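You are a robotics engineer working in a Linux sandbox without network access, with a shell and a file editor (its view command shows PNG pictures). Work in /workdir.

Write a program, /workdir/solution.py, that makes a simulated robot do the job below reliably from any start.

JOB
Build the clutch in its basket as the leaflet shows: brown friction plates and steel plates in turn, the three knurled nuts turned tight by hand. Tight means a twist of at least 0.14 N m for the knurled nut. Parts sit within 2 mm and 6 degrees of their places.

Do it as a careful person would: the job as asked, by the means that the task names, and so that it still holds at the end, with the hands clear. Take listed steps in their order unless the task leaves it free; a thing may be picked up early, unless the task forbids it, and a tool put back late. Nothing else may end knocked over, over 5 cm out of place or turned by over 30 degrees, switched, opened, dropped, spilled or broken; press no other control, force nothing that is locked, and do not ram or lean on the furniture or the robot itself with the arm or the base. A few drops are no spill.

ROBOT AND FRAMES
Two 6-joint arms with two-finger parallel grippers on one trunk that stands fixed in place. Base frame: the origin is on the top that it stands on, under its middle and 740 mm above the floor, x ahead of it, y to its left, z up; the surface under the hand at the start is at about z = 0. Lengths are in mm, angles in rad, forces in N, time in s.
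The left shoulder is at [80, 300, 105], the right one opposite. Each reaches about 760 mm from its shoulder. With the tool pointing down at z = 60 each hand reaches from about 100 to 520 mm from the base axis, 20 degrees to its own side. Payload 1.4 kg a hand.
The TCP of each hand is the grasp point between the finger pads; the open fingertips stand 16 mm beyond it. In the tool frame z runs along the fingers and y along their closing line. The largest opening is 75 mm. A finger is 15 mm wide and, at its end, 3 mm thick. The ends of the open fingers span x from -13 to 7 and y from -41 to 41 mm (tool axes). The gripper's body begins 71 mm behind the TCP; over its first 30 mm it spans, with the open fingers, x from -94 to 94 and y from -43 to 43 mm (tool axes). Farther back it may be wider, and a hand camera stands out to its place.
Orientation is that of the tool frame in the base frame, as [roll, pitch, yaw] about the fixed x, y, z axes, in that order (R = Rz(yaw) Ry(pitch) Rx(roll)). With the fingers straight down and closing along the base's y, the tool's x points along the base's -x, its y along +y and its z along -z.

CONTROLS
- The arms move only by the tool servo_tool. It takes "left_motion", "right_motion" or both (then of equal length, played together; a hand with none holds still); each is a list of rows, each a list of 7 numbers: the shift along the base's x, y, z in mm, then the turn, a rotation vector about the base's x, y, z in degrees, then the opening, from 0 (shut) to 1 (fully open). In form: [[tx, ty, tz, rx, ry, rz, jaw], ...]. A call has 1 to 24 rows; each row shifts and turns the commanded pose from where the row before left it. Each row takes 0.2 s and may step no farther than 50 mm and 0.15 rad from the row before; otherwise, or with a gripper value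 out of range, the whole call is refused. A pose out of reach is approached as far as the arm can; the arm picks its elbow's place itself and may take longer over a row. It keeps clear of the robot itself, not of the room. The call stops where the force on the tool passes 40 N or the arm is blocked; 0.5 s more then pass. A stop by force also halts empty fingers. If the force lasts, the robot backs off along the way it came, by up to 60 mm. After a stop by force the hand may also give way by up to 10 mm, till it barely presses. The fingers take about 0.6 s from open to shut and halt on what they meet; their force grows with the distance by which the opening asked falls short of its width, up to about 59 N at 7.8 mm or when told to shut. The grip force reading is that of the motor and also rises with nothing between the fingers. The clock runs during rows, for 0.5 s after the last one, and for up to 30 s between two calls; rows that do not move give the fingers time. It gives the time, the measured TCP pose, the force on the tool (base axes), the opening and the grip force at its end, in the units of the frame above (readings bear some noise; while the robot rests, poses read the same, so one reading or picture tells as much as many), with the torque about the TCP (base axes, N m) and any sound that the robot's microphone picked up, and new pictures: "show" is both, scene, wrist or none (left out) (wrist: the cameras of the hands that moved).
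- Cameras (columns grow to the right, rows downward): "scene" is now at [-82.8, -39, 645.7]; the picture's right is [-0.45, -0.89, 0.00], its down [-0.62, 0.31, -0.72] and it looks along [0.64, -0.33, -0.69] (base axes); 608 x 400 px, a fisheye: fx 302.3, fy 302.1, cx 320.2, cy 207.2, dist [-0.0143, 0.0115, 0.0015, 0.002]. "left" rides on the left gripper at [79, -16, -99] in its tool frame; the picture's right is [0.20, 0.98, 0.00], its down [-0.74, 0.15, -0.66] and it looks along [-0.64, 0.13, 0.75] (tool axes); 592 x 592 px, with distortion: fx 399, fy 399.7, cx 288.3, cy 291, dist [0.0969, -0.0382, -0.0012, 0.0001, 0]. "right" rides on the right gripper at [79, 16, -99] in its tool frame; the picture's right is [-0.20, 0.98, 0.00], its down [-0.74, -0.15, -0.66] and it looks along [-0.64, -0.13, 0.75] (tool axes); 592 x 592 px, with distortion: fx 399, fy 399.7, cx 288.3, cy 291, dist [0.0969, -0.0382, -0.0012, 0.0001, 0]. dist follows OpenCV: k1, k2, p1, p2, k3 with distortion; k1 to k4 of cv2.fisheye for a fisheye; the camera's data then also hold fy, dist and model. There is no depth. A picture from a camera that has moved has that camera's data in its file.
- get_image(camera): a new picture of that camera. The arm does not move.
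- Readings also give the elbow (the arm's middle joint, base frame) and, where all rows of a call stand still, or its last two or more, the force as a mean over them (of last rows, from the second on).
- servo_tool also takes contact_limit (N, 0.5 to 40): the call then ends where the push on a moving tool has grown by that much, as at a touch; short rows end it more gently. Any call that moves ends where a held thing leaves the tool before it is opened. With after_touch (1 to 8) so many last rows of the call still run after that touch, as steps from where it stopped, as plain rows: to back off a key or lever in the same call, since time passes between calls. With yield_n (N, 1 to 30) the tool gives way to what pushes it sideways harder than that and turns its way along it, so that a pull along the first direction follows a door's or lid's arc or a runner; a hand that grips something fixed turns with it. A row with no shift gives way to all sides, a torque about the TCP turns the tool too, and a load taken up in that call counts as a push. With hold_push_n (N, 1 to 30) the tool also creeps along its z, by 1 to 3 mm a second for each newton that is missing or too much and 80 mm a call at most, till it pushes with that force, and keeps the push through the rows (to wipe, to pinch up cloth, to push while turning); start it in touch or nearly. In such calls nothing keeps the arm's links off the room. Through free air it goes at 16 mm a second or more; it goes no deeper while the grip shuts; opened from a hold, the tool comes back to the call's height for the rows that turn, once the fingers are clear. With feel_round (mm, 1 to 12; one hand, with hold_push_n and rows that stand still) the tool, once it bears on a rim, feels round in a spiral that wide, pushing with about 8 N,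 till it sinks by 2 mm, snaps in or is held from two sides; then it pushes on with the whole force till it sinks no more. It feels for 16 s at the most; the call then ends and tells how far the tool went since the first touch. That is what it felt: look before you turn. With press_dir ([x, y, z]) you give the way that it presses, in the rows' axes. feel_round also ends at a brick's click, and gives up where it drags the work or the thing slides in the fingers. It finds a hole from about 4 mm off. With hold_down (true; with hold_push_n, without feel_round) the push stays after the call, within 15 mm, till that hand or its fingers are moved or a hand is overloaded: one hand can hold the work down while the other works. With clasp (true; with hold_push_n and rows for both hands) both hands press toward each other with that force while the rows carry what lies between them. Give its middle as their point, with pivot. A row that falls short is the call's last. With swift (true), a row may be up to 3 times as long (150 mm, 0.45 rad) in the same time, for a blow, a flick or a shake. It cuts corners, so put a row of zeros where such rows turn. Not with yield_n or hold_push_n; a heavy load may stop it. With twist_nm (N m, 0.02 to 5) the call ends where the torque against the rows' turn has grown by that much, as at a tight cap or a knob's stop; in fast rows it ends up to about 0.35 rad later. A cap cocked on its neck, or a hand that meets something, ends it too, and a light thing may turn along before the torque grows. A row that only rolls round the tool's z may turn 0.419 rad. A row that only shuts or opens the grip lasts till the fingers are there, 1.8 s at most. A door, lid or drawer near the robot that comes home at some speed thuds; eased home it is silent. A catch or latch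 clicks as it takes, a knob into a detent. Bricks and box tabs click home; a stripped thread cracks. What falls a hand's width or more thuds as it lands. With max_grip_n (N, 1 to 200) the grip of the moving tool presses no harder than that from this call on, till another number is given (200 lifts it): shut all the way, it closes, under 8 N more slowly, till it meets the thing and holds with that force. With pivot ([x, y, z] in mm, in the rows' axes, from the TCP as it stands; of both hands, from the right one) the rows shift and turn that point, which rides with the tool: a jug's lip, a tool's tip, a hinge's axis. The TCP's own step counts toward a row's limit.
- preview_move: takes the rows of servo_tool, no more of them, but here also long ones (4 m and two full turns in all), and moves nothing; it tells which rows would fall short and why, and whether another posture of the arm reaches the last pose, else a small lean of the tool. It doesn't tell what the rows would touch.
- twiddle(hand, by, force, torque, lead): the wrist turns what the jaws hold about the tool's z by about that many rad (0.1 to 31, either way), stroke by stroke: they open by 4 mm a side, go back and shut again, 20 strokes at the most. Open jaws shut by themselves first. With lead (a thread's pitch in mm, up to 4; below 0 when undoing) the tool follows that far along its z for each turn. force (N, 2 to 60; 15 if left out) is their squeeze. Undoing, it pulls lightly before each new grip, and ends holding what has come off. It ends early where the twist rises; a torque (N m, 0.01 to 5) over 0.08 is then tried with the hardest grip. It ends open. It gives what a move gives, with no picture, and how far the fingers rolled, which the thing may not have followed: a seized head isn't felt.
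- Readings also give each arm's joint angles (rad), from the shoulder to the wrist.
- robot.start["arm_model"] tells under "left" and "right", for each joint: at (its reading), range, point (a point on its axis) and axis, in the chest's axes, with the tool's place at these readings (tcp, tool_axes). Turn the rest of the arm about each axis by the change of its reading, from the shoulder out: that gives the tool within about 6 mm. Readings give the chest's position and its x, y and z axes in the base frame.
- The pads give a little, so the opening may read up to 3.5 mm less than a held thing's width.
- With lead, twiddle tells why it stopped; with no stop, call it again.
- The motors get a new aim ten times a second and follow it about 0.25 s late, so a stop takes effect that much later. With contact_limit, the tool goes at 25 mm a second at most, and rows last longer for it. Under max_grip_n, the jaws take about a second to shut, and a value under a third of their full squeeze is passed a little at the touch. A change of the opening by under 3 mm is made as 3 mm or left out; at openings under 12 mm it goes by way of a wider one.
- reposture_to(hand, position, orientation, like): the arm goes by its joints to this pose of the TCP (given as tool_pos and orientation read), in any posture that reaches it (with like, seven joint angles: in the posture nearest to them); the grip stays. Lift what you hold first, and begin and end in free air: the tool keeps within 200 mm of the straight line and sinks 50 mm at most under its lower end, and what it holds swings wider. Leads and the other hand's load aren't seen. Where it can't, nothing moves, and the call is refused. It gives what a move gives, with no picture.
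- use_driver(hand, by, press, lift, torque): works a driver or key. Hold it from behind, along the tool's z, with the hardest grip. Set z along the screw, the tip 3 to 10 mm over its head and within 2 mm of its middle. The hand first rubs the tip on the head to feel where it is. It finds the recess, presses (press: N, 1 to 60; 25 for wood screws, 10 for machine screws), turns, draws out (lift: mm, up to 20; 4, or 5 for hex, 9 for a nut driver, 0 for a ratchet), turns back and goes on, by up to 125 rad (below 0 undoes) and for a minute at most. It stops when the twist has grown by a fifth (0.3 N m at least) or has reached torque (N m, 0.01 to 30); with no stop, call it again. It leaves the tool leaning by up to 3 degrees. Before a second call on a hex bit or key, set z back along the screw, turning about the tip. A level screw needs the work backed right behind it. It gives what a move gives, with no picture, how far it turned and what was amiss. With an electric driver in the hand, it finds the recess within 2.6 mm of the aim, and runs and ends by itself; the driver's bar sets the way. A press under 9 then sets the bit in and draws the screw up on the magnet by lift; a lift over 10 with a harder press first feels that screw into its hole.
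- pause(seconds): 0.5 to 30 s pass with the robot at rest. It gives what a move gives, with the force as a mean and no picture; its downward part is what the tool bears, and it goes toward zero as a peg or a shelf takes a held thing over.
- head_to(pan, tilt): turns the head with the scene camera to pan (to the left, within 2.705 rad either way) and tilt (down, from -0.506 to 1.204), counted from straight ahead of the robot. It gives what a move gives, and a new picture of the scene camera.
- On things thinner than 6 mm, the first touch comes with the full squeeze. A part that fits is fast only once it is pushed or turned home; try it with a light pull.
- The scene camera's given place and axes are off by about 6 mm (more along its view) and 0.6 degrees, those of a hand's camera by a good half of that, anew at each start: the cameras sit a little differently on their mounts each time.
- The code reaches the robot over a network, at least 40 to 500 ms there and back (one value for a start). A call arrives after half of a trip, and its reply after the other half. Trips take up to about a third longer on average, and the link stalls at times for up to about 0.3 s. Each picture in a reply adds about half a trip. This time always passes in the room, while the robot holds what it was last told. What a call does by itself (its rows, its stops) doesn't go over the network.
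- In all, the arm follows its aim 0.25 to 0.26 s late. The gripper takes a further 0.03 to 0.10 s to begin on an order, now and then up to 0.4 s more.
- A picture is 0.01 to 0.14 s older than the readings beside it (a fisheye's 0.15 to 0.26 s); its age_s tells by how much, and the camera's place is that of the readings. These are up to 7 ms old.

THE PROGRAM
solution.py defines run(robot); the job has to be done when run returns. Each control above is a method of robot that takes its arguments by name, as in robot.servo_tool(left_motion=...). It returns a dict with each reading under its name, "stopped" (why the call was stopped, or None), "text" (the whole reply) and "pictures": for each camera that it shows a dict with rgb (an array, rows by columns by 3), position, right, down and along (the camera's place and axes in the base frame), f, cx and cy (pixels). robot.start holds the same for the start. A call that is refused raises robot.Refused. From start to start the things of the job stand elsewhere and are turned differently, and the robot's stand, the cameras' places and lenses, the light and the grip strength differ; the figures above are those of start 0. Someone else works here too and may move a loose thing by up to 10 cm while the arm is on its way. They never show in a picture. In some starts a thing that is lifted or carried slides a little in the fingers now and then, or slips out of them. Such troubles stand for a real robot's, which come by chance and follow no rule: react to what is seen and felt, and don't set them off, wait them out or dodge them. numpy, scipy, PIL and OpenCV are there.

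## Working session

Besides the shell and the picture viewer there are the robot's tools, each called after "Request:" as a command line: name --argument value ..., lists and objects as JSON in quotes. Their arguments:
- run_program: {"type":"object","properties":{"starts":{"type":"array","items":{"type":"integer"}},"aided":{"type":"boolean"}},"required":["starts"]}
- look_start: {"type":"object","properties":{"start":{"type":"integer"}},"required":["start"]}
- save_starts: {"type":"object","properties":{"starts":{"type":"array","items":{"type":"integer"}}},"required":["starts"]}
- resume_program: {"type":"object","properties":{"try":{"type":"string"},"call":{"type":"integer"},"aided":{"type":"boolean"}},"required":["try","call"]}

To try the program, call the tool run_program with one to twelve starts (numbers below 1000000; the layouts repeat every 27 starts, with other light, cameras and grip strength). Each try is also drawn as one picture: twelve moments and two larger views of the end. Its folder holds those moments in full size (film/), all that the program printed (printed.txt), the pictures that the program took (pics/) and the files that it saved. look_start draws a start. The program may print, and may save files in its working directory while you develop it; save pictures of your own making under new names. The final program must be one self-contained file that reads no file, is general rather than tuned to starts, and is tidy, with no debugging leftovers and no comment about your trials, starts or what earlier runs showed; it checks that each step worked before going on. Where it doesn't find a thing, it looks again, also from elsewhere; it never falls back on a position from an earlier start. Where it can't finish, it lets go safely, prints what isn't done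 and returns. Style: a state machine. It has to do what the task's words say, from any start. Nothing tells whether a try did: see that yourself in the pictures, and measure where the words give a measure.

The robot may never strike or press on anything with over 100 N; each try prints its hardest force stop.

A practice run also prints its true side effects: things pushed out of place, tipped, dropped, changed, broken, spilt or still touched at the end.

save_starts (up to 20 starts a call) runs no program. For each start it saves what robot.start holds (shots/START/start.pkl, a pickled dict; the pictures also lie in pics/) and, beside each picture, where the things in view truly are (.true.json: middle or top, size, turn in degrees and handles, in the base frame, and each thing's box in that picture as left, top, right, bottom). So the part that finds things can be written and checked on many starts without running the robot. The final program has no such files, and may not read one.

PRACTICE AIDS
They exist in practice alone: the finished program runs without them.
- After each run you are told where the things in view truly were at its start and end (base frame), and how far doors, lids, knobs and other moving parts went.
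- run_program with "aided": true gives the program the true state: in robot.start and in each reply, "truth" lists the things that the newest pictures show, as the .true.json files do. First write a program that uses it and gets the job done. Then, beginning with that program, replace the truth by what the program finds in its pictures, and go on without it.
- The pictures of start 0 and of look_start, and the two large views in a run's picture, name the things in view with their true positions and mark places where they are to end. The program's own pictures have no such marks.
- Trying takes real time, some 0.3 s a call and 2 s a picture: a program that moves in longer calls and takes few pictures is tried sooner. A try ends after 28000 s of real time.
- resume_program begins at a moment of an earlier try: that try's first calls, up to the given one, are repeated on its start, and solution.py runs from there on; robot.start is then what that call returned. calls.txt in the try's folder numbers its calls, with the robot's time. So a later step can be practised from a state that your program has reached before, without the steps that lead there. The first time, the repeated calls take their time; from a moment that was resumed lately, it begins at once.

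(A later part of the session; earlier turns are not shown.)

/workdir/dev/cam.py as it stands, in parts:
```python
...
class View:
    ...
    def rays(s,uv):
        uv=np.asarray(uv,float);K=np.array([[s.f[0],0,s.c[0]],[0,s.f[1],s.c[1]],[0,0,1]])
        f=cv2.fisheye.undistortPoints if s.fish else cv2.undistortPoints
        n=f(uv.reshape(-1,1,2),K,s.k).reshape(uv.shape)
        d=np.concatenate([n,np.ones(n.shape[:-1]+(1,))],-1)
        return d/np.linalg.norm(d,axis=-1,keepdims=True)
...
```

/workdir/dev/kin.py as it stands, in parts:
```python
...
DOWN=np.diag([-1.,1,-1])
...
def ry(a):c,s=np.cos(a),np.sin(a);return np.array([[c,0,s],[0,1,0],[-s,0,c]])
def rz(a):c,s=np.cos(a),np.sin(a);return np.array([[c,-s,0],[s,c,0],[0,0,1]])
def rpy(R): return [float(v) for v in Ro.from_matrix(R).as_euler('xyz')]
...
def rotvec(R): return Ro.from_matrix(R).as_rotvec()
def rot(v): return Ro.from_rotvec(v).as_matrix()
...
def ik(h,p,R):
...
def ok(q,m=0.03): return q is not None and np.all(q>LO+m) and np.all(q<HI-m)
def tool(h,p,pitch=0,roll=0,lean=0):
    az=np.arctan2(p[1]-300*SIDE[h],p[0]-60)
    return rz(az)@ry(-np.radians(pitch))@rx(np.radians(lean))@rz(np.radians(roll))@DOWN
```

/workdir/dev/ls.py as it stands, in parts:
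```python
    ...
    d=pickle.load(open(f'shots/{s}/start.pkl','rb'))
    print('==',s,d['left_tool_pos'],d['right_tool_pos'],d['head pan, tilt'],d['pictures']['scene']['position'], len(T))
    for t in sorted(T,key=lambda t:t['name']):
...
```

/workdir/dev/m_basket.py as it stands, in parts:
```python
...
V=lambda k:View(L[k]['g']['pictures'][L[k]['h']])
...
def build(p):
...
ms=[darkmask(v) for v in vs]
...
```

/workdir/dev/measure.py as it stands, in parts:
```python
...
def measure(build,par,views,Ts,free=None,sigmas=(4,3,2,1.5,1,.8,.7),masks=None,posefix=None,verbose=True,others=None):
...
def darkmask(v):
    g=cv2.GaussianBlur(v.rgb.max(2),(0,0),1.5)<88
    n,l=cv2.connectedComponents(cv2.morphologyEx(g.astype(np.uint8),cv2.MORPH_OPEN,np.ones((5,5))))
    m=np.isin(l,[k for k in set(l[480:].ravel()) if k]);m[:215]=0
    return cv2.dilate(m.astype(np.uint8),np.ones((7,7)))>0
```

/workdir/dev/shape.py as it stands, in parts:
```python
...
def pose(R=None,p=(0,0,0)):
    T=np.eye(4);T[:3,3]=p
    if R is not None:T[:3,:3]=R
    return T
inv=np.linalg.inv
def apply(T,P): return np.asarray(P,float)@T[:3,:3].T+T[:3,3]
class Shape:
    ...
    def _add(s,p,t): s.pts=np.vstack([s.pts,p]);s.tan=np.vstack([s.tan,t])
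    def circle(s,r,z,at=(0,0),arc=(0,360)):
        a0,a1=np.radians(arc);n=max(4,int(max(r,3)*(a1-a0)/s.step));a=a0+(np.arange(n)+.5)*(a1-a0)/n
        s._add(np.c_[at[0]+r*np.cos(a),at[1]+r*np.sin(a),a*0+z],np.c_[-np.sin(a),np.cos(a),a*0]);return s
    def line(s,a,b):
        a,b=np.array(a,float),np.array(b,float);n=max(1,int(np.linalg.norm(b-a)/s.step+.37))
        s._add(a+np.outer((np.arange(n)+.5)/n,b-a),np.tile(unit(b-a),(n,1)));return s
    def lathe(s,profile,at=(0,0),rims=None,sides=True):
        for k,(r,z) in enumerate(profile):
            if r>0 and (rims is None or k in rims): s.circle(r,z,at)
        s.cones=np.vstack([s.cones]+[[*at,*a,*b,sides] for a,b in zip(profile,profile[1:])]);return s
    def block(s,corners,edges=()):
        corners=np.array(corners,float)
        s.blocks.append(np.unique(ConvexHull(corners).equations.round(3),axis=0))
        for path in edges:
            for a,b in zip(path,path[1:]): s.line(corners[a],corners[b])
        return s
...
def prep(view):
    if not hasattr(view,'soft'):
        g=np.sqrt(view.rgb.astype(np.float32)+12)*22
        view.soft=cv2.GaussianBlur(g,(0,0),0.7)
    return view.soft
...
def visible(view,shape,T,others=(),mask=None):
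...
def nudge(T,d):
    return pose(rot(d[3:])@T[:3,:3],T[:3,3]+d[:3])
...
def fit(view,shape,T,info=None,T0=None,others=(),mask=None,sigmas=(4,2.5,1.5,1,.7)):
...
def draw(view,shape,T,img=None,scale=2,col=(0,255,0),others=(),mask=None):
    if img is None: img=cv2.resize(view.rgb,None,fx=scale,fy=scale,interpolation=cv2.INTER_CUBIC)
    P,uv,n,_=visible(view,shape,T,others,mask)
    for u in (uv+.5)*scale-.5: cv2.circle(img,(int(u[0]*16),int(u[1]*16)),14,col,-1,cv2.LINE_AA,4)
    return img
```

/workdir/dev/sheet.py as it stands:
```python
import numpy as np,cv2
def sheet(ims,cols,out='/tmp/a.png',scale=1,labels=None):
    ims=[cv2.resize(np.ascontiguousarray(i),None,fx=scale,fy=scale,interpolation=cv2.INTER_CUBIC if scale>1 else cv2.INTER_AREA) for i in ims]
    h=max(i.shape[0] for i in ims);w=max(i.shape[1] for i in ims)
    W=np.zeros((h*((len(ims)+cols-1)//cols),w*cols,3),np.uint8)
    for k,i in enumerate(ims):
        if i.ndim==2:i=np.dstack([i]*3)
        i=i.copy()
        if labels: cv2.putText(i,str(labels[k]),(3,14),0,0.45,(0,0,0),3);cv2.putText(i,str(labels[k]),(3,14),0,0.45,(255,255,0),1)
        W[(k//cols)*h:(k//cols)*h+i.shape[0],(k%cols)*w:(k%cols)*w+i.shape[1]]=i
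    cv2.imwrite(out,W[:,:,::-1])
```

View /tmp/a.png

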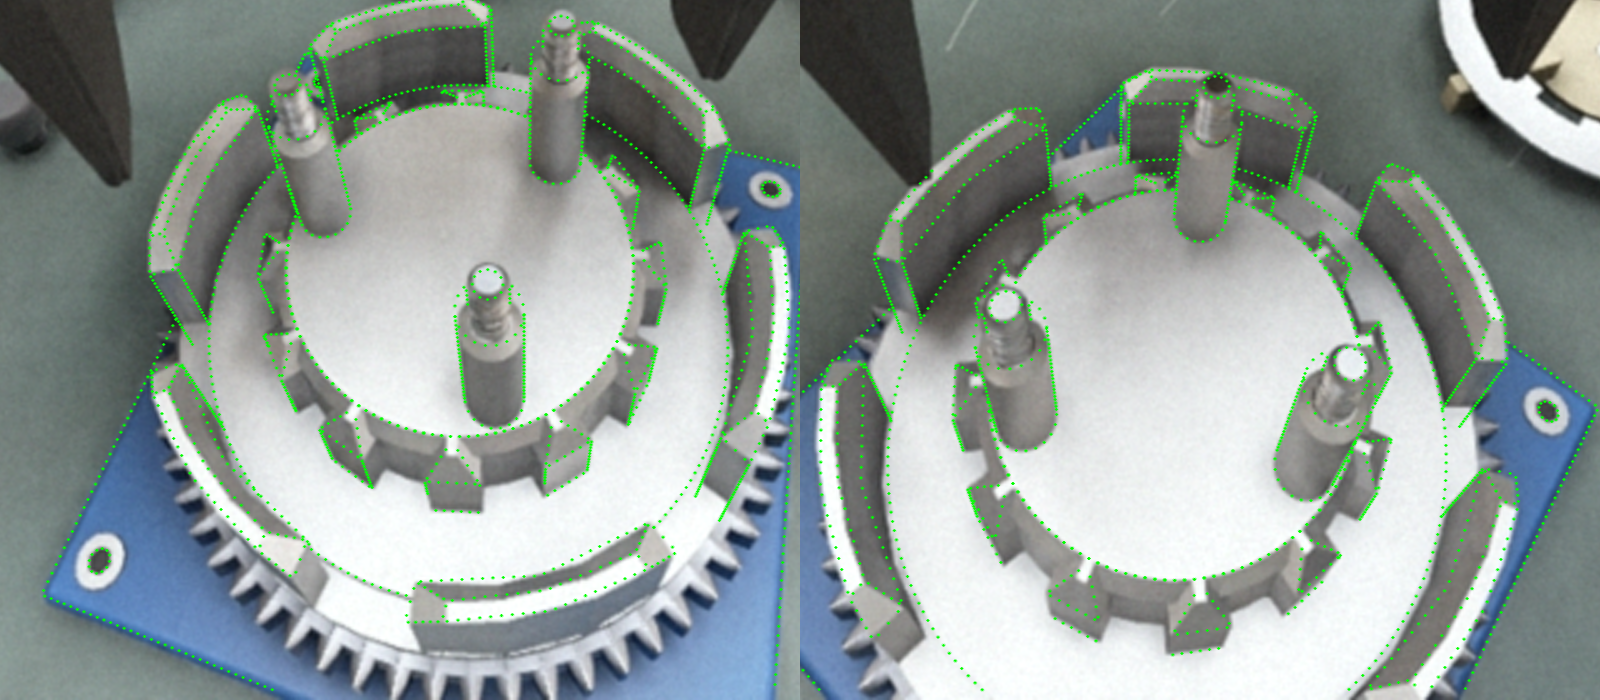

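```bash
cd /workdir; cat >> dev/shape.py <<'E'
def oriented(view,blur):
    key='ori%g'%blur
    if not hasattr(view,key):
        img=prep(view);gx=cv2.Sobel(img,-1,1,0)/8;gy=cv2.Sobel(img,-1,0,1)/8
        xx,yy,xy=(gx*gx).sum(2),(gy*gy).sum(2),(gx*gy).sum(2);m=np.sqrt(xx+yy)+1e-6
        w=m/(m+8)/(m*m)*(m>2)
        setattr(view,key,cv2.GaussianBlur(np.dstack([(xx-yy)*w,2*xy*w]),(0,0),blur))
    return getattr(view,key)
def slide(view,shape,T,reach,others=(),mask=None,blur=1.5):
    """best picture shift (camera turn) for the shape"""
    P,uv,n,_=visible(view,shape,T,others,mask)
    if len(P)<8:return 0,T
    O=np.pad(oriented(view,blur),((reach,reach),(reach,reach),(0,0)))
    c,s=n[:,0]**2-n[:,1]**2,2*n[:,0]*n[:,1];u=uv.round().astype(int);lo=u.min(0);hi=u.max(0)+1
    K=np.zeros((hi[1]-lo[1],hi[0]-lo[0],2),np.float32);np.add.at(K,(u[:,1]-lo[1],u[:,0]-lo[0]),np.c_[c,s])
    S=cv2.matchTemplate(O[lo[1]:hi[1]+2*reach,lo[0]:hi[0]+2*reach],K,cv2.TM_CCORR)/len(P)
    j,i=np.unravel_index(S.argmax(),S.shape);m=uv.mean(0)
    a,b=view.rays(np.array([m,m+[i-reach,j-reach]]))
    return S.max(),pose(rot(np.cross(a,b)))@T
E
cat > /tmp/t2.py <<'E'
exec(open('/workdir/dev/m_basket.py').read().split('Pz=')[0])
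par,Td=pickle.load(open('/tmp/p2.pkl','rb'))
par.update(zfl=33,zf=29,zp=87,rh2=35,zh2=55,wr=4.5,ws=3.5,zs=52,b=67.5,zt=63,zc=58)
S=build(par)
Wd=pose(None,(290,-100,0))
def rd(k): v=V(k);return pose(v.R,v.p)
for k,ref in((2,3),(4,2),(5,6),(7,1),(8,7),(9,8),(10,7),(11,7)):
    v=V(k);m=darkmask(v)
    C=Wd@inv(Td[ref]);C0=rd(ref);C1=rd(k)
    T=inv(pose(C[:3,:3]@C0[:3,:3].T@C1[:3,:3],C1[:3,3]+C[:3,3]-C0[:3,3]))@Wd
    best=[]
    for dz in(-6,0,6):
        sc,T1=slide(v,S,nudge(T,np.r_[0,0,dz,0,0,0]),30,mask=m)
        best.append(fit(v,S,T1,mask=m,sigmas=(4,4,3,2.5,2,1.5,1,.7)))
    Td[k],sc,n=max(best,key=lambda b:b[1]);print(k,[round(b[1],2) for b in best],n)
ks=sorted(Td);vs=[V(k) for k in ks];Ts=[Td[k] for k in ks];ms=[darkmask(v) for v in vs]
free=[k for k in par if k not in('ztop','zb','a')]
par,Ts=measure(build,par,vs,Ts,free,sigmas=(3,3,2,2,1.5,1.5,1,1,.8,.7),masks=ms,posefix=[1]*3+[3e4]*3)
S=build(par)
for k,v,T in zip(ks,vs,Ts):
    C=Wd@inv(T);print(k,C[:3,3]-v.p,np.degrees(rotvec(C[:3,:3]@v.R.T)))
sheet([draw(vs[i],S,Ts[i],mask=ms[i],scale=2.5)[0:700,330:1130][::-1,::-1] for i in(2,8)],2)
pickle.dump((par,dict(zip(ks,Ts))),open('/tmp/p3.pkl','wb'))
E
time python3 /tmp/t2.py
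```

```text
2 [0.46, 0.46, 0.46] 1841
4 [0.45, 0.45, 0.45] 1848
5 [0.48, 0.48, 0.48] 1708
7 [0.45, 0.44, 0.44] 1561
8 [0.44, 0.44, 0.44] 1655
9 [0.44, 0.44, 0.44] 1469
10 [0.43, 0.43, 0.43] 1901
11 [0.45, 0.45, 0.45] 1331
score 0.532 {'b': 67.24, 'zb': 7.0, 'a': 60.0, 'wr': 3.21, 'zf': 29.0, 'rfl': 50.54, 'zfl': 38.01, 'ri': 51.97, 'ro': 57.06, 'w': 8.8, 'zt': 62.99, 'zc': 58.92, 'rt': 54.63, 'wt': 14.23, 'rh': 31.77, 'zh': 58.69, 'rh2': 33.89, 'zh2': 55.78, 'rs': 37.54, 'ws': 4.48, 'zs': 54.98, 'R': 26.27, 'rp': 4.91, 'zp': 87.39, 'rst': 2.91, 'ztop': 102.0, 'rtop': 2.87, 'km': 1.07}
1 [ -7.48  11.98 -10.58] [ 2.37 -3.99 -1.02]
2 [-3.83  7.22 -8.52] [ 1.73 -4.4  -0.96]
3 [-4.76  1.37 -2.03] [ 1.42 -4.47 -0.98]
4 [-2.96  6.33 -8.63] [ 1.77 -4.43 -1.13]
5 [-13.25  12.21  -7.75] [ 2.66 -3.57 -1.14]
6 [-17.41   7.95  -1.05] [ 2.64 -3.27 -1.31]
7 [-6.35 13.09 -7.57] [ 2.52 -3.77 -1.06]
8 [-4.97 13.69 -4.11] [ 2.75 -3.6  -1.06]
9 [-3.15 13.61  1.52] [ 3.07 -3.1  -1.19]
10 [-5.18 10.11 -7.53] [ 0.97 -3.95 -0.91]
11 [-7.58 13.82 -9.54] [ 3.93 -3.31 -0.83]
real	0m13.260s
user	0m15.072s
sys	0m0.282s
```

View /tmp/a.png

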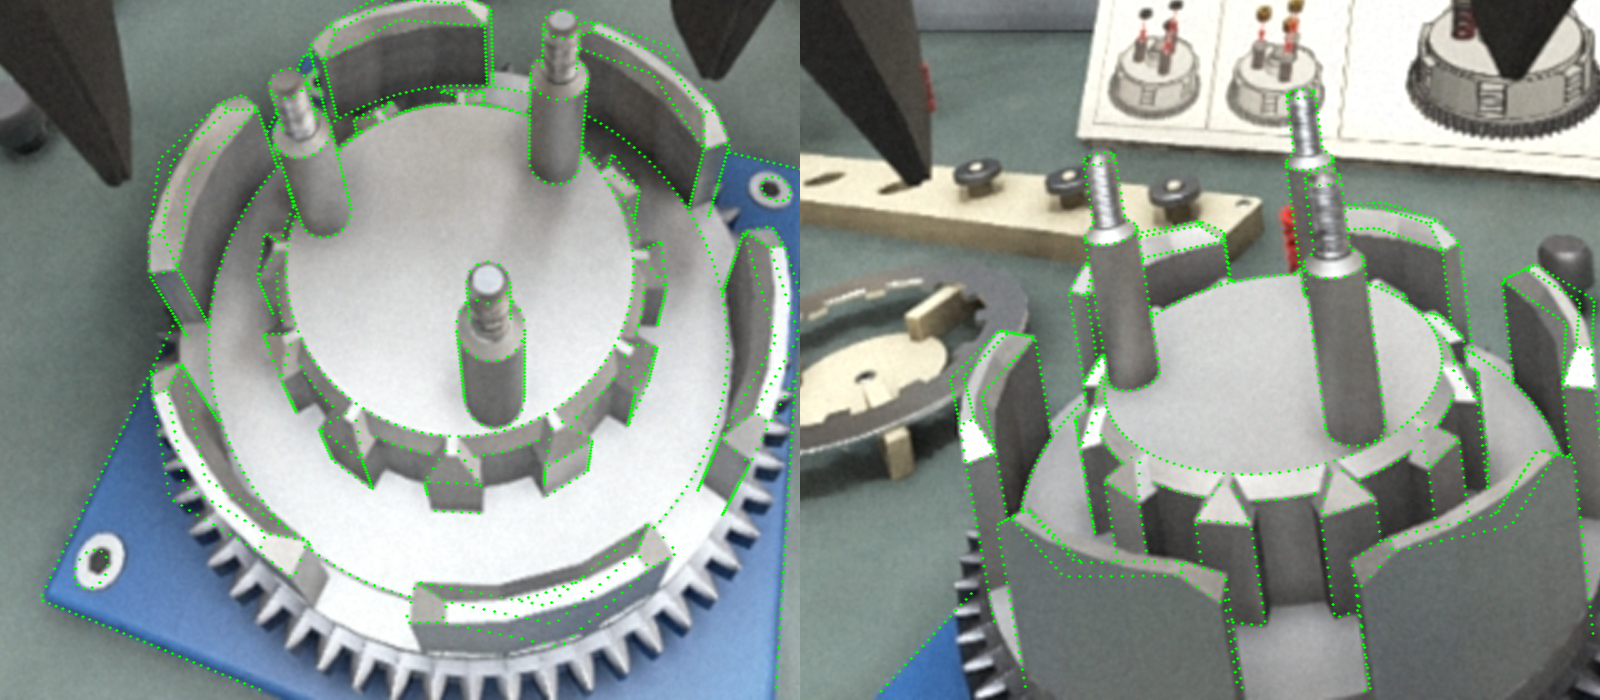

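```bash
cd /workdir; cat >> dev/shape.py <<'E'
def merge(*parts):
    s=Shape()
    for o,T in parts:
        s._add(apply(T,o.pts),o.tan@T[:3,:3].T)
        c=o.cones.copy();c[:,:2]=c[:,:2]@T[:2,:2].T+T[:2,3];c[:,[3,5]]+=T[2,3];s.cones=np.vstack([s.cones,c])
        s.blocks+=[E@inv(T) for E in o.blocks]
    return s
E
cat > dev/m_plates.py <<'E'
import sys;sys.path.insert(0,'/workdir/dev')
from sheet import *;from cam import *;from measure import *
import pickle
np.set_printoptions(precision=2,suppress=True)
L=pickle.load(open('/workdir/runs/005_start1/log.pkl','rb'))
V=lambda k:View(L[k]['g']['pictures'][L[k]['h']])
def steel(p):
    s=Shape().lathe([(51,-1),(51,1),(p['sr'],1),(p['sr'],-1),(51,-1)],rims=(0,1))
    for k in range(12):
        a=30*k+p['sph'];g=np.degrees(np.arcsin(p['sw']/p['sr']));s.circle(p['sr'],1,arc=(a+g,a+30-g))
        x=np.sqrt(p['sr']**2-p['sw']**2)
        C=[(r,y*w,z) for z in(1,-1) for r,w,y in((x,p['sw'],1),(p['st'],p['sw2'],1),(p['st'],p['sw2'],-1),(x,p['sw'],-1))]
        s.block(np.array(C)@rz(np.radians(a)).T,[(0,1,2,3)])
    return s
def fric(p):
    s=Shape().lathe([(51,-1.5),(51,1.5),(p['fr'],1.5),(p['fr'],-1.5),(51,-1.5)],rims=())
    s.circle(p['fo'],1.5).circle(p['fi'],1.5)
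    for k in range(6):
        a=60*k+30;x=np.sqrt(51**2-p['fw']**2)
        C=[(r,y*p['fw'],z) for z in(p['fz'],-p['fz']) for r,y in((x,1),(p['ft'],1),(p['ft'],-1),(x,-1))]
        s.block(np.array(C)@rz(np.radians(a)).T,[(0,1,2,3)])
    for k in range(24):
        R=rz(np.radians(15*k+p['fph']))
        for y in(-1,1): s.line(R@[p['fi'],y*p['fg'],1.5],R@[p['fo'],y*p['fg'],1.5])
    return s
def press(p):
    z=p['pz'];s=Shape().lathe([(0,-10),(51,-10),(51,z),(p['pb'],z),(p['pb'],10),(p['pi'],10),(p['pi'],p['pf']),(0,p['pf'])],rims=(1,2,3,4,5,6))
    for k in range(3): s.circle(p['ph'],z,(rz(k*2*np.pi/3+p['pa']/50)@[p['pR'],0,0])[:2])
    return s
def stand(p):
    s=Shape().lathe([(p['dr'],0),(p['dr'],p['dz']),(0,p['dz'])],rims=(1,))
    s.circle(p['ds'],p['dz']+.2)
    for k in range(3):
        C=[(r,y*p['aw'],z) for z in(12,0) for r,y in((p['a0'],1),(p['a1'],1),(p['a1'],-1),(p['a0'],-1))]
        s.block(np.array(C)@rz(k*2*np.pi/3).T,[(0,1,2,3,0),(1,5),(2,6)])
    return s
E
cat > /tmp/t.py <<'E'
exec(open('/workdir/dev/m_plates.py').read())
def init(k,S,W,zs=(-12,-6,0,6)):
    v=V(k);m=darkmask(v);best=[]
    T=inv(pose(v.R,v.p))@W
    for dz in zs:
        sc,T1=slide(v,S,nudge(T,np.r_[0,0,dz,0,0,0]),70,mask=m,blur=2)
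        best.append(fit(v,S,T1,mask=m,sigmas=(5,4,3,2.5,2,1.5,1,.7)))
    T,sc,n=max(best,key=lambda b:b[1]);print(k,sc,n);return v,T,m
ps=dict(sr=39,sph=0,sw=3.5,sw2=3.5,st=35,dr=25,dz=3,ds=3,aw=2.7,a0=20,a1=56)
def b1(p): return merge((steel(p),pose(rz(np.radians(20)),(0,0,13))),(stand(p),pose()))
A=init(13,b1(ps),pose(None,(320,-265,0)));A2=init(12,b1(ps),pose(None,(320,-265,0)))
ps,Ts=measure(b1,ps,[A[0],A2[0]],[A[1],A2[1]],masks=[A[2],A2[2]])
i1=draw(A[0],b1(ps),Ts[0],mask=A[2])[:580,280:880]
pf=dict(fr=39,fo=50.5,fi=39.5,fw=8,ft=57.5,fz=1,fph=0,fg=.5)
def b2(p): return merge((fric(p),pose(rz(np.radians(0)),(0,0,13.5))),(stand(ps),pose()))
A=init(23,b2(pf),pose(None,(180,65,0)))
pf,Ts=measure(b2,pf,[A[0]],[A[1]],masks=[A[2]],free=['fo','fi','fw','fph','fg','fz'])
i2=draw(A[0],b2(pf),Ts[0],mask=A[2])[:580,280:880+100]
sheet([i1,i2],2)
E
time python3 /tmp/t.py
```

```text
13 0.5597411788824813 672
12 0.581051767443472 634
score 0.697 {'sr': 38.54, 'sph': -0.06, 'sw': 3.67, 'sw2': 3.22, 'st': 34.92, 'dr': 24.11, 'dz': 3.32, 'ds': 1.26, 'aw': 2.96, 'a0': 20.33, 'a1': 54.13}
23 0.6611870125883145 1027
score 0.706 {'fr': 39.0, 'fo': 50.3, 'fi': 39.03, 'fw': 7.74, 'ft': 57.5, 'fz': 1.49, 'fph': 0.92, 'fg': 0.0}
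real	0m2.394s
user	0m2.490s
sys	0m0.083s
```

View /tmp/a.png

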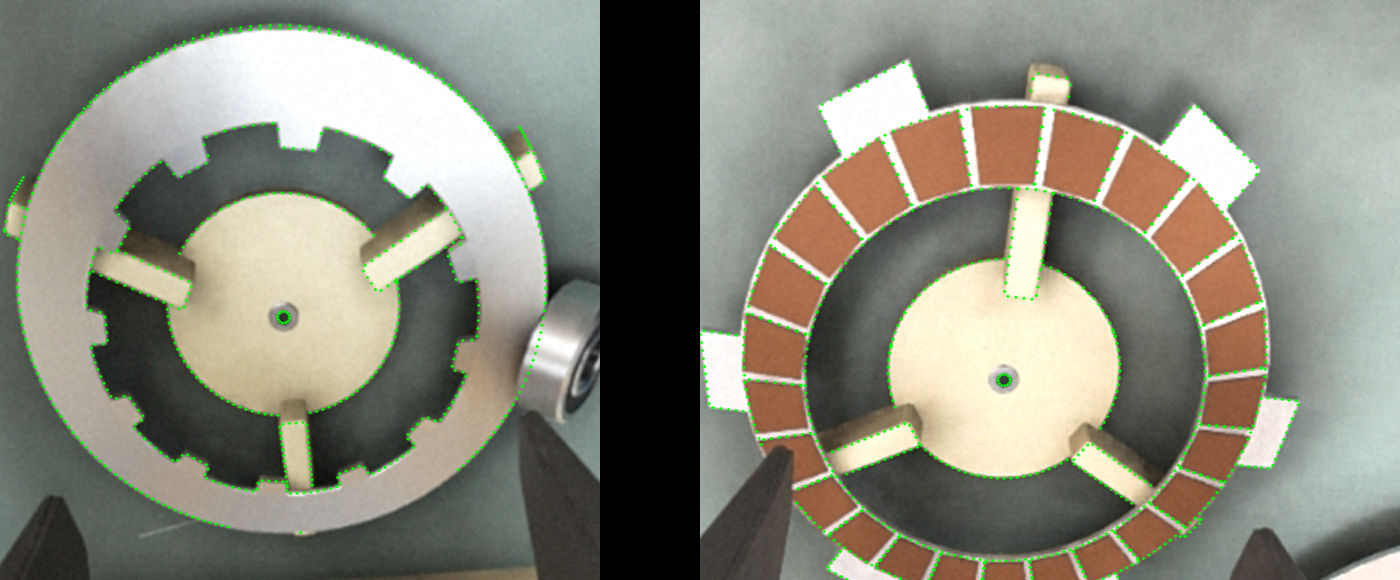

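```bash
cd /workdir; cat > /tmp/t2.py <<'E'
exec(open('/workdir/dev/m_basket.py').read().split('Pz=')[0])
exec(open('/workdir/dev/m_plates.py').read())
par,Td=pickle.load(open('/tmp/p3.pkl','rb'))
par.update(km=1,wr=4.2,zs=54,rtop=2.2,zf=35)
ps=dict(sr=38.5,sph=0,sw=3.65,sw2=3.25,st=35,dr=24,dz=3,ds=3,aw=3,a0=20,a1=55)
pf=dict(fr=38.5,fo=50.3,fi=39,fw=7.75,ft=57.5,fz=1.5,fph=0.9,fg=0)
def yaw(a,x,y,z): return pose(rz(np.radians(a+90)),(x-290,y+100,z))
rest=merge((steel(ps),yaw(-70,320,-265,13)),(steel(ps),yaw(-78,320,65,13)),(fric(pf),yaw(-90,180,65,13.5)),(fric(pf),yaw(-96,180,-265,13.5)),*[(stand(ps),yaw(-90,x,y,0)) for x,y in((320,-265),(320,65),(180,65),(180,-265))])
def b3(p): return merge((build(p),pose()),(rest,pose()))
ks=sorted(Td);vs=[V(k) for k in ks];Ts=[Td[k] for k in ks];ms=[darkmask(v) for v in vs]
free=[k for k in par if k not in('km','zf')]
par,Ts=measure(b3,par,vs,Ts,free,sigmas=(3,2,2,1.5,1.5,1,1,.8,.7,.7),masks=ms,posefix=[1]*3+[3e4]*3)
Wd=pose(None,(290,-100,0))
for k,v,T in zip(ks,vs,Ts):
    C=Wd@inv(T);print(k,C[:3,3]-v.p,np.degrees(rotvec(C[:3,:3]@v.R.T)))
pickle.dump((par,dict(zip(ks,Ts))),open('/workdir/dev/p4.pkl','wb'))
E
time python3 /tmp/t2.py
cat > solution.py <<'E'
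import sys;sys.path.insert(0,'/workdir/dev')
from kin import *
import pickle
np.set_printoptions(precision=2,suppress=True)
def run(robot):
    log=[]
    def snap(tag,h,cam=None,r=None):
        r=r or robot.pause(seconds=0.5)
        g=robot.get_image(camera=cam or h)
        log.append(dict(tag=tag,h=cam or h,r=r,g=g));print(len(log)-1,tag)
    def go(h,p,pitch=0,roll=0,lean=0,tag='',cam=None,R=None):
        if R is None: R=tool(h,p,pitch,roll,lean)
        if not ok(ik(h,p,R),0.01): print('no ik',tag,p,pitch,roll,lean);return
        try:
            r=robot.reposture_to(hand=h,position=[float(v) for v in p],orientation=rpy(R))
        except robot.Refused as e: print('refused',tag,p,e);return
        if tag: snap(tag,h,cam)
    def servo(h,rows,**k):
        return robot.servo_tool(**{h+'_motion':[[float(x) for x in r] for r in rows]},**k)
    go('right',[340,-200,150],10)
    go('right',[415,-135,50],10,0,tag='pin')
    go('right',[415,-135,50],10,-40,tag='pin')
    go('right',[425,-170,40],20,-40,tag='nut')
    go('right',[400,-140,150],15,0)
    go('right',[408,-48,150],20,0)
    go('right',[408,-48,65],10,-30,tag='spring')
    go('right',[408,-48,150],20,0)
    go('right',[329,-207,150],10,0)
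    go('right',[335,-215,55],0,-30,tag='bearing')
    go('right',[335,-215,55],0,-90,tag='bearing')
    go('right',[329,-207,150],10,0)
    go('right',[290,-100,135],0,0,tag='B')
    last=np.array(log[-1]['r']['right_tool_pos'])
    for d in [(0,0,0),(1,0,0),(1,0,0),(1,0,0),(1,0,0),(-1,0,0),(-1,0,0),(-1,0,0),(-1,0,0),(0,1,0),(0,1,0),(0,1,0),(0,-1,0),(0,-1,0),(0,-1,0),(0,0,1),(0,0,1),(0,0,1),(0,0,-1),(0,0,-1),(0,0,-1),(5,0,0),(-5,0,0),(0,5,0),(0,-5,0),(0,0,5),(0,0,-5)]:
        r=servo('right',[list(d)+[0,0,0,1]])
        p=np.array(r['right_tool_pos']);print(d,p-last,p,r['clock'],r['right_ft_force']);last=p
        snap('B',"right",r=r)
    print(r['text'])
    go('right',[329,-207,150],10,0)
    go('right',[200,-120,150],5,0)
    go('right',[150,-100,60],0,0)
    for o in (1,.75,.5,.3,.15,0):
        r=servo('right',[[0,0,0,0,0,0,o]]*2);print(r['right_width'],r['right_grip_force']);snap('jaw','right')
    r=servo('right',[[0,0,0,0,0,0,.5]]*2)
    go('right',[300,-60,200],25,0)
    go('left',[350,200,200],30,0)
    go('left',[300,130,230],R=rz(-np.pi/2)@ry(-np.radians(45))@DOWN,tag='grip')
    go('right',[300,-60,200],25,90,tag='grip',cam='left')
    go('right',[300,-60,200],25,-45,tag='grip',cam='left')
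    pickle.dump(log,open('log.pkl','wb'))
E
```

```text
score 0.574 {'b': 67.85, 'zb': 5.03, 'a': 60.41, 'wr': 3.36, 'zf': 35.0, 'rfl': 50.94, 'zfl': 36.51, 'ri': 52.51, 'ro': 57.58, 'w': 8.93, 'zt': 61.94, 'zc': 57.84, 'rt': 55.15, 'wt': 14.65, 'rh': 31.98, 'zh': 57.45, 'rh2': 34.13, 'zh2': 54.53, 'rs': 37.82, 'ws': 4.53, 'zs': 53.74, 'R': 26.45, 'rp': 4.95, 'zp': 86.47, 'rst': 2.94, 'ztop': 102.41, 'rtop': 1.92, 'km': 1.0}
1 [ -7.75  11.97 -10.38] [ 2.29 -3.88 -1.01]
2 [-3.98  7.26 -8.31] [ 1.81 -4.26 -0.98]
3 [-4.86  1.48 -1.75] [ 1.56 -4.41 -0.96]
4 [-3.07  6.44 -8.41] [ 1.82 -4.27 -1.16]
5 [-13.39  11.97  -7.55] [ 2.57 -3.53 -1.17]
6 [-17.32   7.92  -0.85] [ 2.54 -3.35 -1.22]
7 [-6.82 13.03 -7.4 ] [ 2.43 -3.69 -1.05]
8 [-5.39 13.44 -3.84] [ 2.64 -3.43 -1.04]
9 [-4.18 12.99  1.29] [ 3.04 -3.05 -1.19]
10 [-5.43  9.89 -7.15] [ 0.78 -3.84 -0.92]
11 [-8.09 14.11 -9.33] [ 3.86 -3.11 -0.87]
real	0m15.093s
user	0m17.448s
sys	0m0.338s
```

Request:
run_program --starts '[1]'

```text
start 1: the program ran to its end; ended at 120 s after 114 calls; force stops 0; side effects: none; picture: runs/006_start1/film.png
truly, at the start (base frame, mm): friction plate middle [180.0, 65.0, 14.0], turned -90.0 degrees; steel clutch plate middle [180.0, -405.0, 13.0], turned -86.0 degrees; friction plate middle [180.0, -265.0, 14.0], turned -96.0 degrees; steel clutch plate middle [320.0, 65.0, 13.0], turned -78.0 degrees; friction plate middle [180.0, 205.0, 14.0], turned -102.0 degrees; steel clutch plate middle [320.0, -265.0, 13.0], turned -70.0 degrees; friction plate middle [320.0, 205.0, 14.0], turned -108.0 degrees; pressure plate middle [320.0, -481.0, 17.0], turned -155.0 degrees; release bearing middle [329.0, -207.0, 13.0], turned 99.0 degrees; clutch spring middle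 [408.0, -48.0, 14.0], turned -3.0 degrees; clutch spring middle [541.0, 278.0, 14.0], turned -103.0 degrees; clutch spring middle [180.0, 321.0, 14.0], turned 114.0 degrees; knurled nut middle [433.0, -170.0, 7.0], turned 153.0 degrees; knurled nut middle [432.0, -287.0, 19.0], turned 164.0 degrees; knurled nut middle [481.0, -345.0, 7.0], turned 142.0 degrees; clutch basket middle [290.0, -100.0, 55.0], turned -90.0 degrees
truly, at the end (base frame, mm): friction plate middle [180.0, 65.0, 14.0], turned -90.0 degrees; steel clutch plate middle [180.0, -405.0, 13.0], turned -86.0 degrees; friction plate middle [180.0, -265.0, 14.0], turned -96.0 degrees; steel clutch plate middle [320.0, 65.0, 13.0], turned -78.0 degrees; friction plate middle [180.0, 205.0, 14.0], turned -102.0 degrees; steel clutch plate middle [320.0, -265.0, 13.0], turned -70.0 degrees; friction plate middle [320.0, 205.0, 14.0], turned -108.0 degrees; pressure plate middle [320.0, -481.0, 17.0], turned -155.0 degrees; release bearing middle [329.0, -207.0, 13.0], turned 99.0 degrees; lifter pin middle [422.0, -124.0, 10.0], turned 6.0 degrees; clutch spring middle [408.0, -48.0, 14.0], turned -3.0 degrees; spring retainer middle [425.0, 115.0, 22.0], turned -90.0 degrees; clutch spring middle [541.0, 278.0, 14.0], turned -103.0 degrees; spring retainer middle [425.0, 65.0, 22.0], turned -90.0 degrees; clutch spring middle [180.0, 321.0, 14.0], turned 114.0 degrees; spring retainer middle [425.0, 15.0, 22.0], turned -90.0 degrees
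.9, -0.8, -0.1]
12 B
(-1, 0, 0) [-0.3  0.2  0. ] [292.3 -99.8 135.5] 43.4 [1.7, 0.5, 1.5]
13 B
(-1, 0, 0) [-0.6  0.1 -0.5] [291.7 -99.7 135. ] 45.1 [1.7, 0.6, 0.5]
14 B
(-1, 0, 0) [-0.3  0.2 -0.1] [291.4 -99.5 134.9] 46.9 [0.5, 0.7, 0.5]
15 B
(0, 1, 0) [-0.3  0.3  0. ] [291.1 -99.2 134.9] 48.6 [0.7, 1.0, 0.9]
16 B
(0, 1, 0) [-0.6  0.5  0.1] [290.5 -98.7 135. ] 50.3 [0.8, -0.1, 0.4]
17 B
(0, 1, 0) [-0.2  0.8  1.1] [290.3 -97.9 136.1] 52.0 [-1.4, -1.0, -0.6]
18 B
(0, -1, 0) [ 0.4  0.  -0.1] [290.7 -97.9 136. ] 53.8 [1.1, 0.1, 0.8]
19 B
(0, -1, 0) [-0.2 -0.5 -0.2] [290.5 -98.4 135.8] 55.6 [0.9, 0.5, 1.3]
20 B
(0, -1, 0) [ 0.2 -1.3 -0.9] [290.7 -99.7 134.9] 57.3 [0.7, 1.4, 2.6]
21 B
(0, 0, 1) [-0.5  0.1  0.4] [290.2 -99.6 135.3] 59.0 [-3.9, -2.4, -3.5]
22 B
(0, 0, 1) [-0.5 -0.5  0.4] [ 289.7 -100.1  135.7] 60.8 [-0.9, -0.7, -0.5]
23 B
(0, 0, 1) [0.5 0.6 1.5] [290.2 -99.5 137.2] 62.5 [-0.9, -0.5, -0.3]
24 B
(0, 0, -1) [-0.1  0.3  0. ] [290.1 -99.2 137.2] 64.2 [-0.2, -0.5, -0.3]
25 B
(0, 0, -1) [ 0.1 -0.4 -1.1] [290.2 -99.6 136.1] 66.0 [-0.8, -0.8, -0.4]
26 B
(0, 0, -1) [-0.1 -0.1 -1.3] [290.1 -99.7 134.8] 67.7 [2.5, 2.6, 1.8]
27 B
(5, 0, 0) [ 3.6 -0.7  0.5] [ 293.7 -100.4  135.3] 69.4 [-1.7, -0.4, -0.7]
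28 B
(-5, 0, 0) [-3.3  0.6 -0.9] [290.4 -99.8 134.4] 71.2 [2.8, 2.2, 1.2]
29 B
(0, 5, 0) [-0.1  4.1  1.7] [290.3 -95.7 136.1] 72.9 [-3.5, -2.9, -1.4]
30 B
(0, -5, 0) [-0.6 -3.9 -2.8] [289.7 -99.6 133.3] 74.6 [-1.9, -1.8, -1.5]
31 B
(0, 0, 5) [-0.2 -0.5  5.6] [ 289.5 -100.1  138.9] 76.3 [-1.8, -1.8, -2.5]
32 B
(0, 0, -5) [ 0.5  0.2 -4.6] [290.  -99.9 134.3] 78.0 [1.6, 1.1, 0.4]
33 B
clock: 78.0
left_tool_pos: [396.9, 296.7, 124.6]
left_orientation: [-3.138, -0.024, 3.141]
left_ft_force: [0.6, -0.3, -0.2]
left_moment: [0.01, 0.03, 0.03]
left_width: 74.9
left_grip_force: 0.0
left_joint angles: [0.007, 0.452, 0.0, 1.274, 1.44, 1.567, 0.007]
left_elbow: [194.9, 298.9, 341.9]
right_tool_pos: [290.0, -99.9, 134.3]
right_orientation: [3.138, 0.002, -2.426]
right_ft_force: [1.6, 1.1, 0.4]
right_moment: [-0.04, 0.03, -0.01]
right_width: 74.9
right_grip_force: 0.0
right_joint angles: [0.714, 0.295, 0.0, 1.449, 1.396, 1.567, 0.0]
right_elbow: [133.1, -237.0, 357.9]
right joints allow a turn about the tool's z of: [2.094, -2.094]
chest position: [0.1, 0.1, 104.9]
chest axes: [[1.0, 0.0, 0.0], [0.0, 1.0, 0.0], [0.0, 0.0, 1.0]]
head pan, tilt: [0.162, 0.983]
74.9 0.0
34 jaw
55.9 0.0
35 jaw
37.9 0.0
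36 jaw
23.0 0.1
37 jaw
11.0 0.0
38 jaw
0.0 43.9
39 jaw
40 grip
41 grip
42 grip
```

```bash
cd /workdir; head -20 runs/006_start1/printed.txt; cat > /tmp/t.py <<'E'
import sys;sys.path.insert(0,'/workdir/dev')
from sheet import *
import pickle
L=pickle.load(open('/workdir/runs/006_start1/log.pkl','rb'))
im=lambda k:L[k]['g']['pictures'][L[k]['h']]['rgb']
ks=[40,41,42,34,36,39]
sheet([im(k)[::-1,::-1] for k in ks],3,labels=ks,scale=.85)
ks=[0,1,2,3,4,5]
sheet([im(k)[60:300,170:410][::-1,::-1] for k in ks],3,labels=ks,scale=2,out='/tmp/b.png')
E
python3 /tmp/t.py
```

```text
0 pin
1 pin
2 nut
3 spring
4 bearing
5 bearing
6 B
(0, 0, 0) [0. 0. 0.] [ 289.7 -100.1  134.6] 33.1 [0.1, 0.2, 0.1]
7 B
(1, 0, 0) [ 0.3 -0.2  0. ] [ 290.  -100.3  134.6] 34.8 [-0.7, -0.6, -0.3]
8 B
(1, 0, 0) [1.  0.  0.6] [ 291.  -100.3  135.2] 36.5 [2.8, 2.9, 1.5]
9 B
(1, 0, 0) [1.2 0.7 0.3] [292.2 -99.6 135.5] 38.2 [-1.9, -0.5, -2.0]
10 B
(1, 0, 0) [ 0.4 -0.4  0. ] [ 292.6 -100.   135.5] 40.0 [-0.9, -0.6, -0.2]
11 B
(-1, 0, 0) [0. 0. 0.] [ 292.6 -100.   135.5] 41.7 [-0.9, -0.8, -0.1]
12 B
(-1, 0, 0) [-0.3  0.2  0. ] [292.3 -99.8 135.5] 43.4 [1.7, 0.5, 1.5]
```

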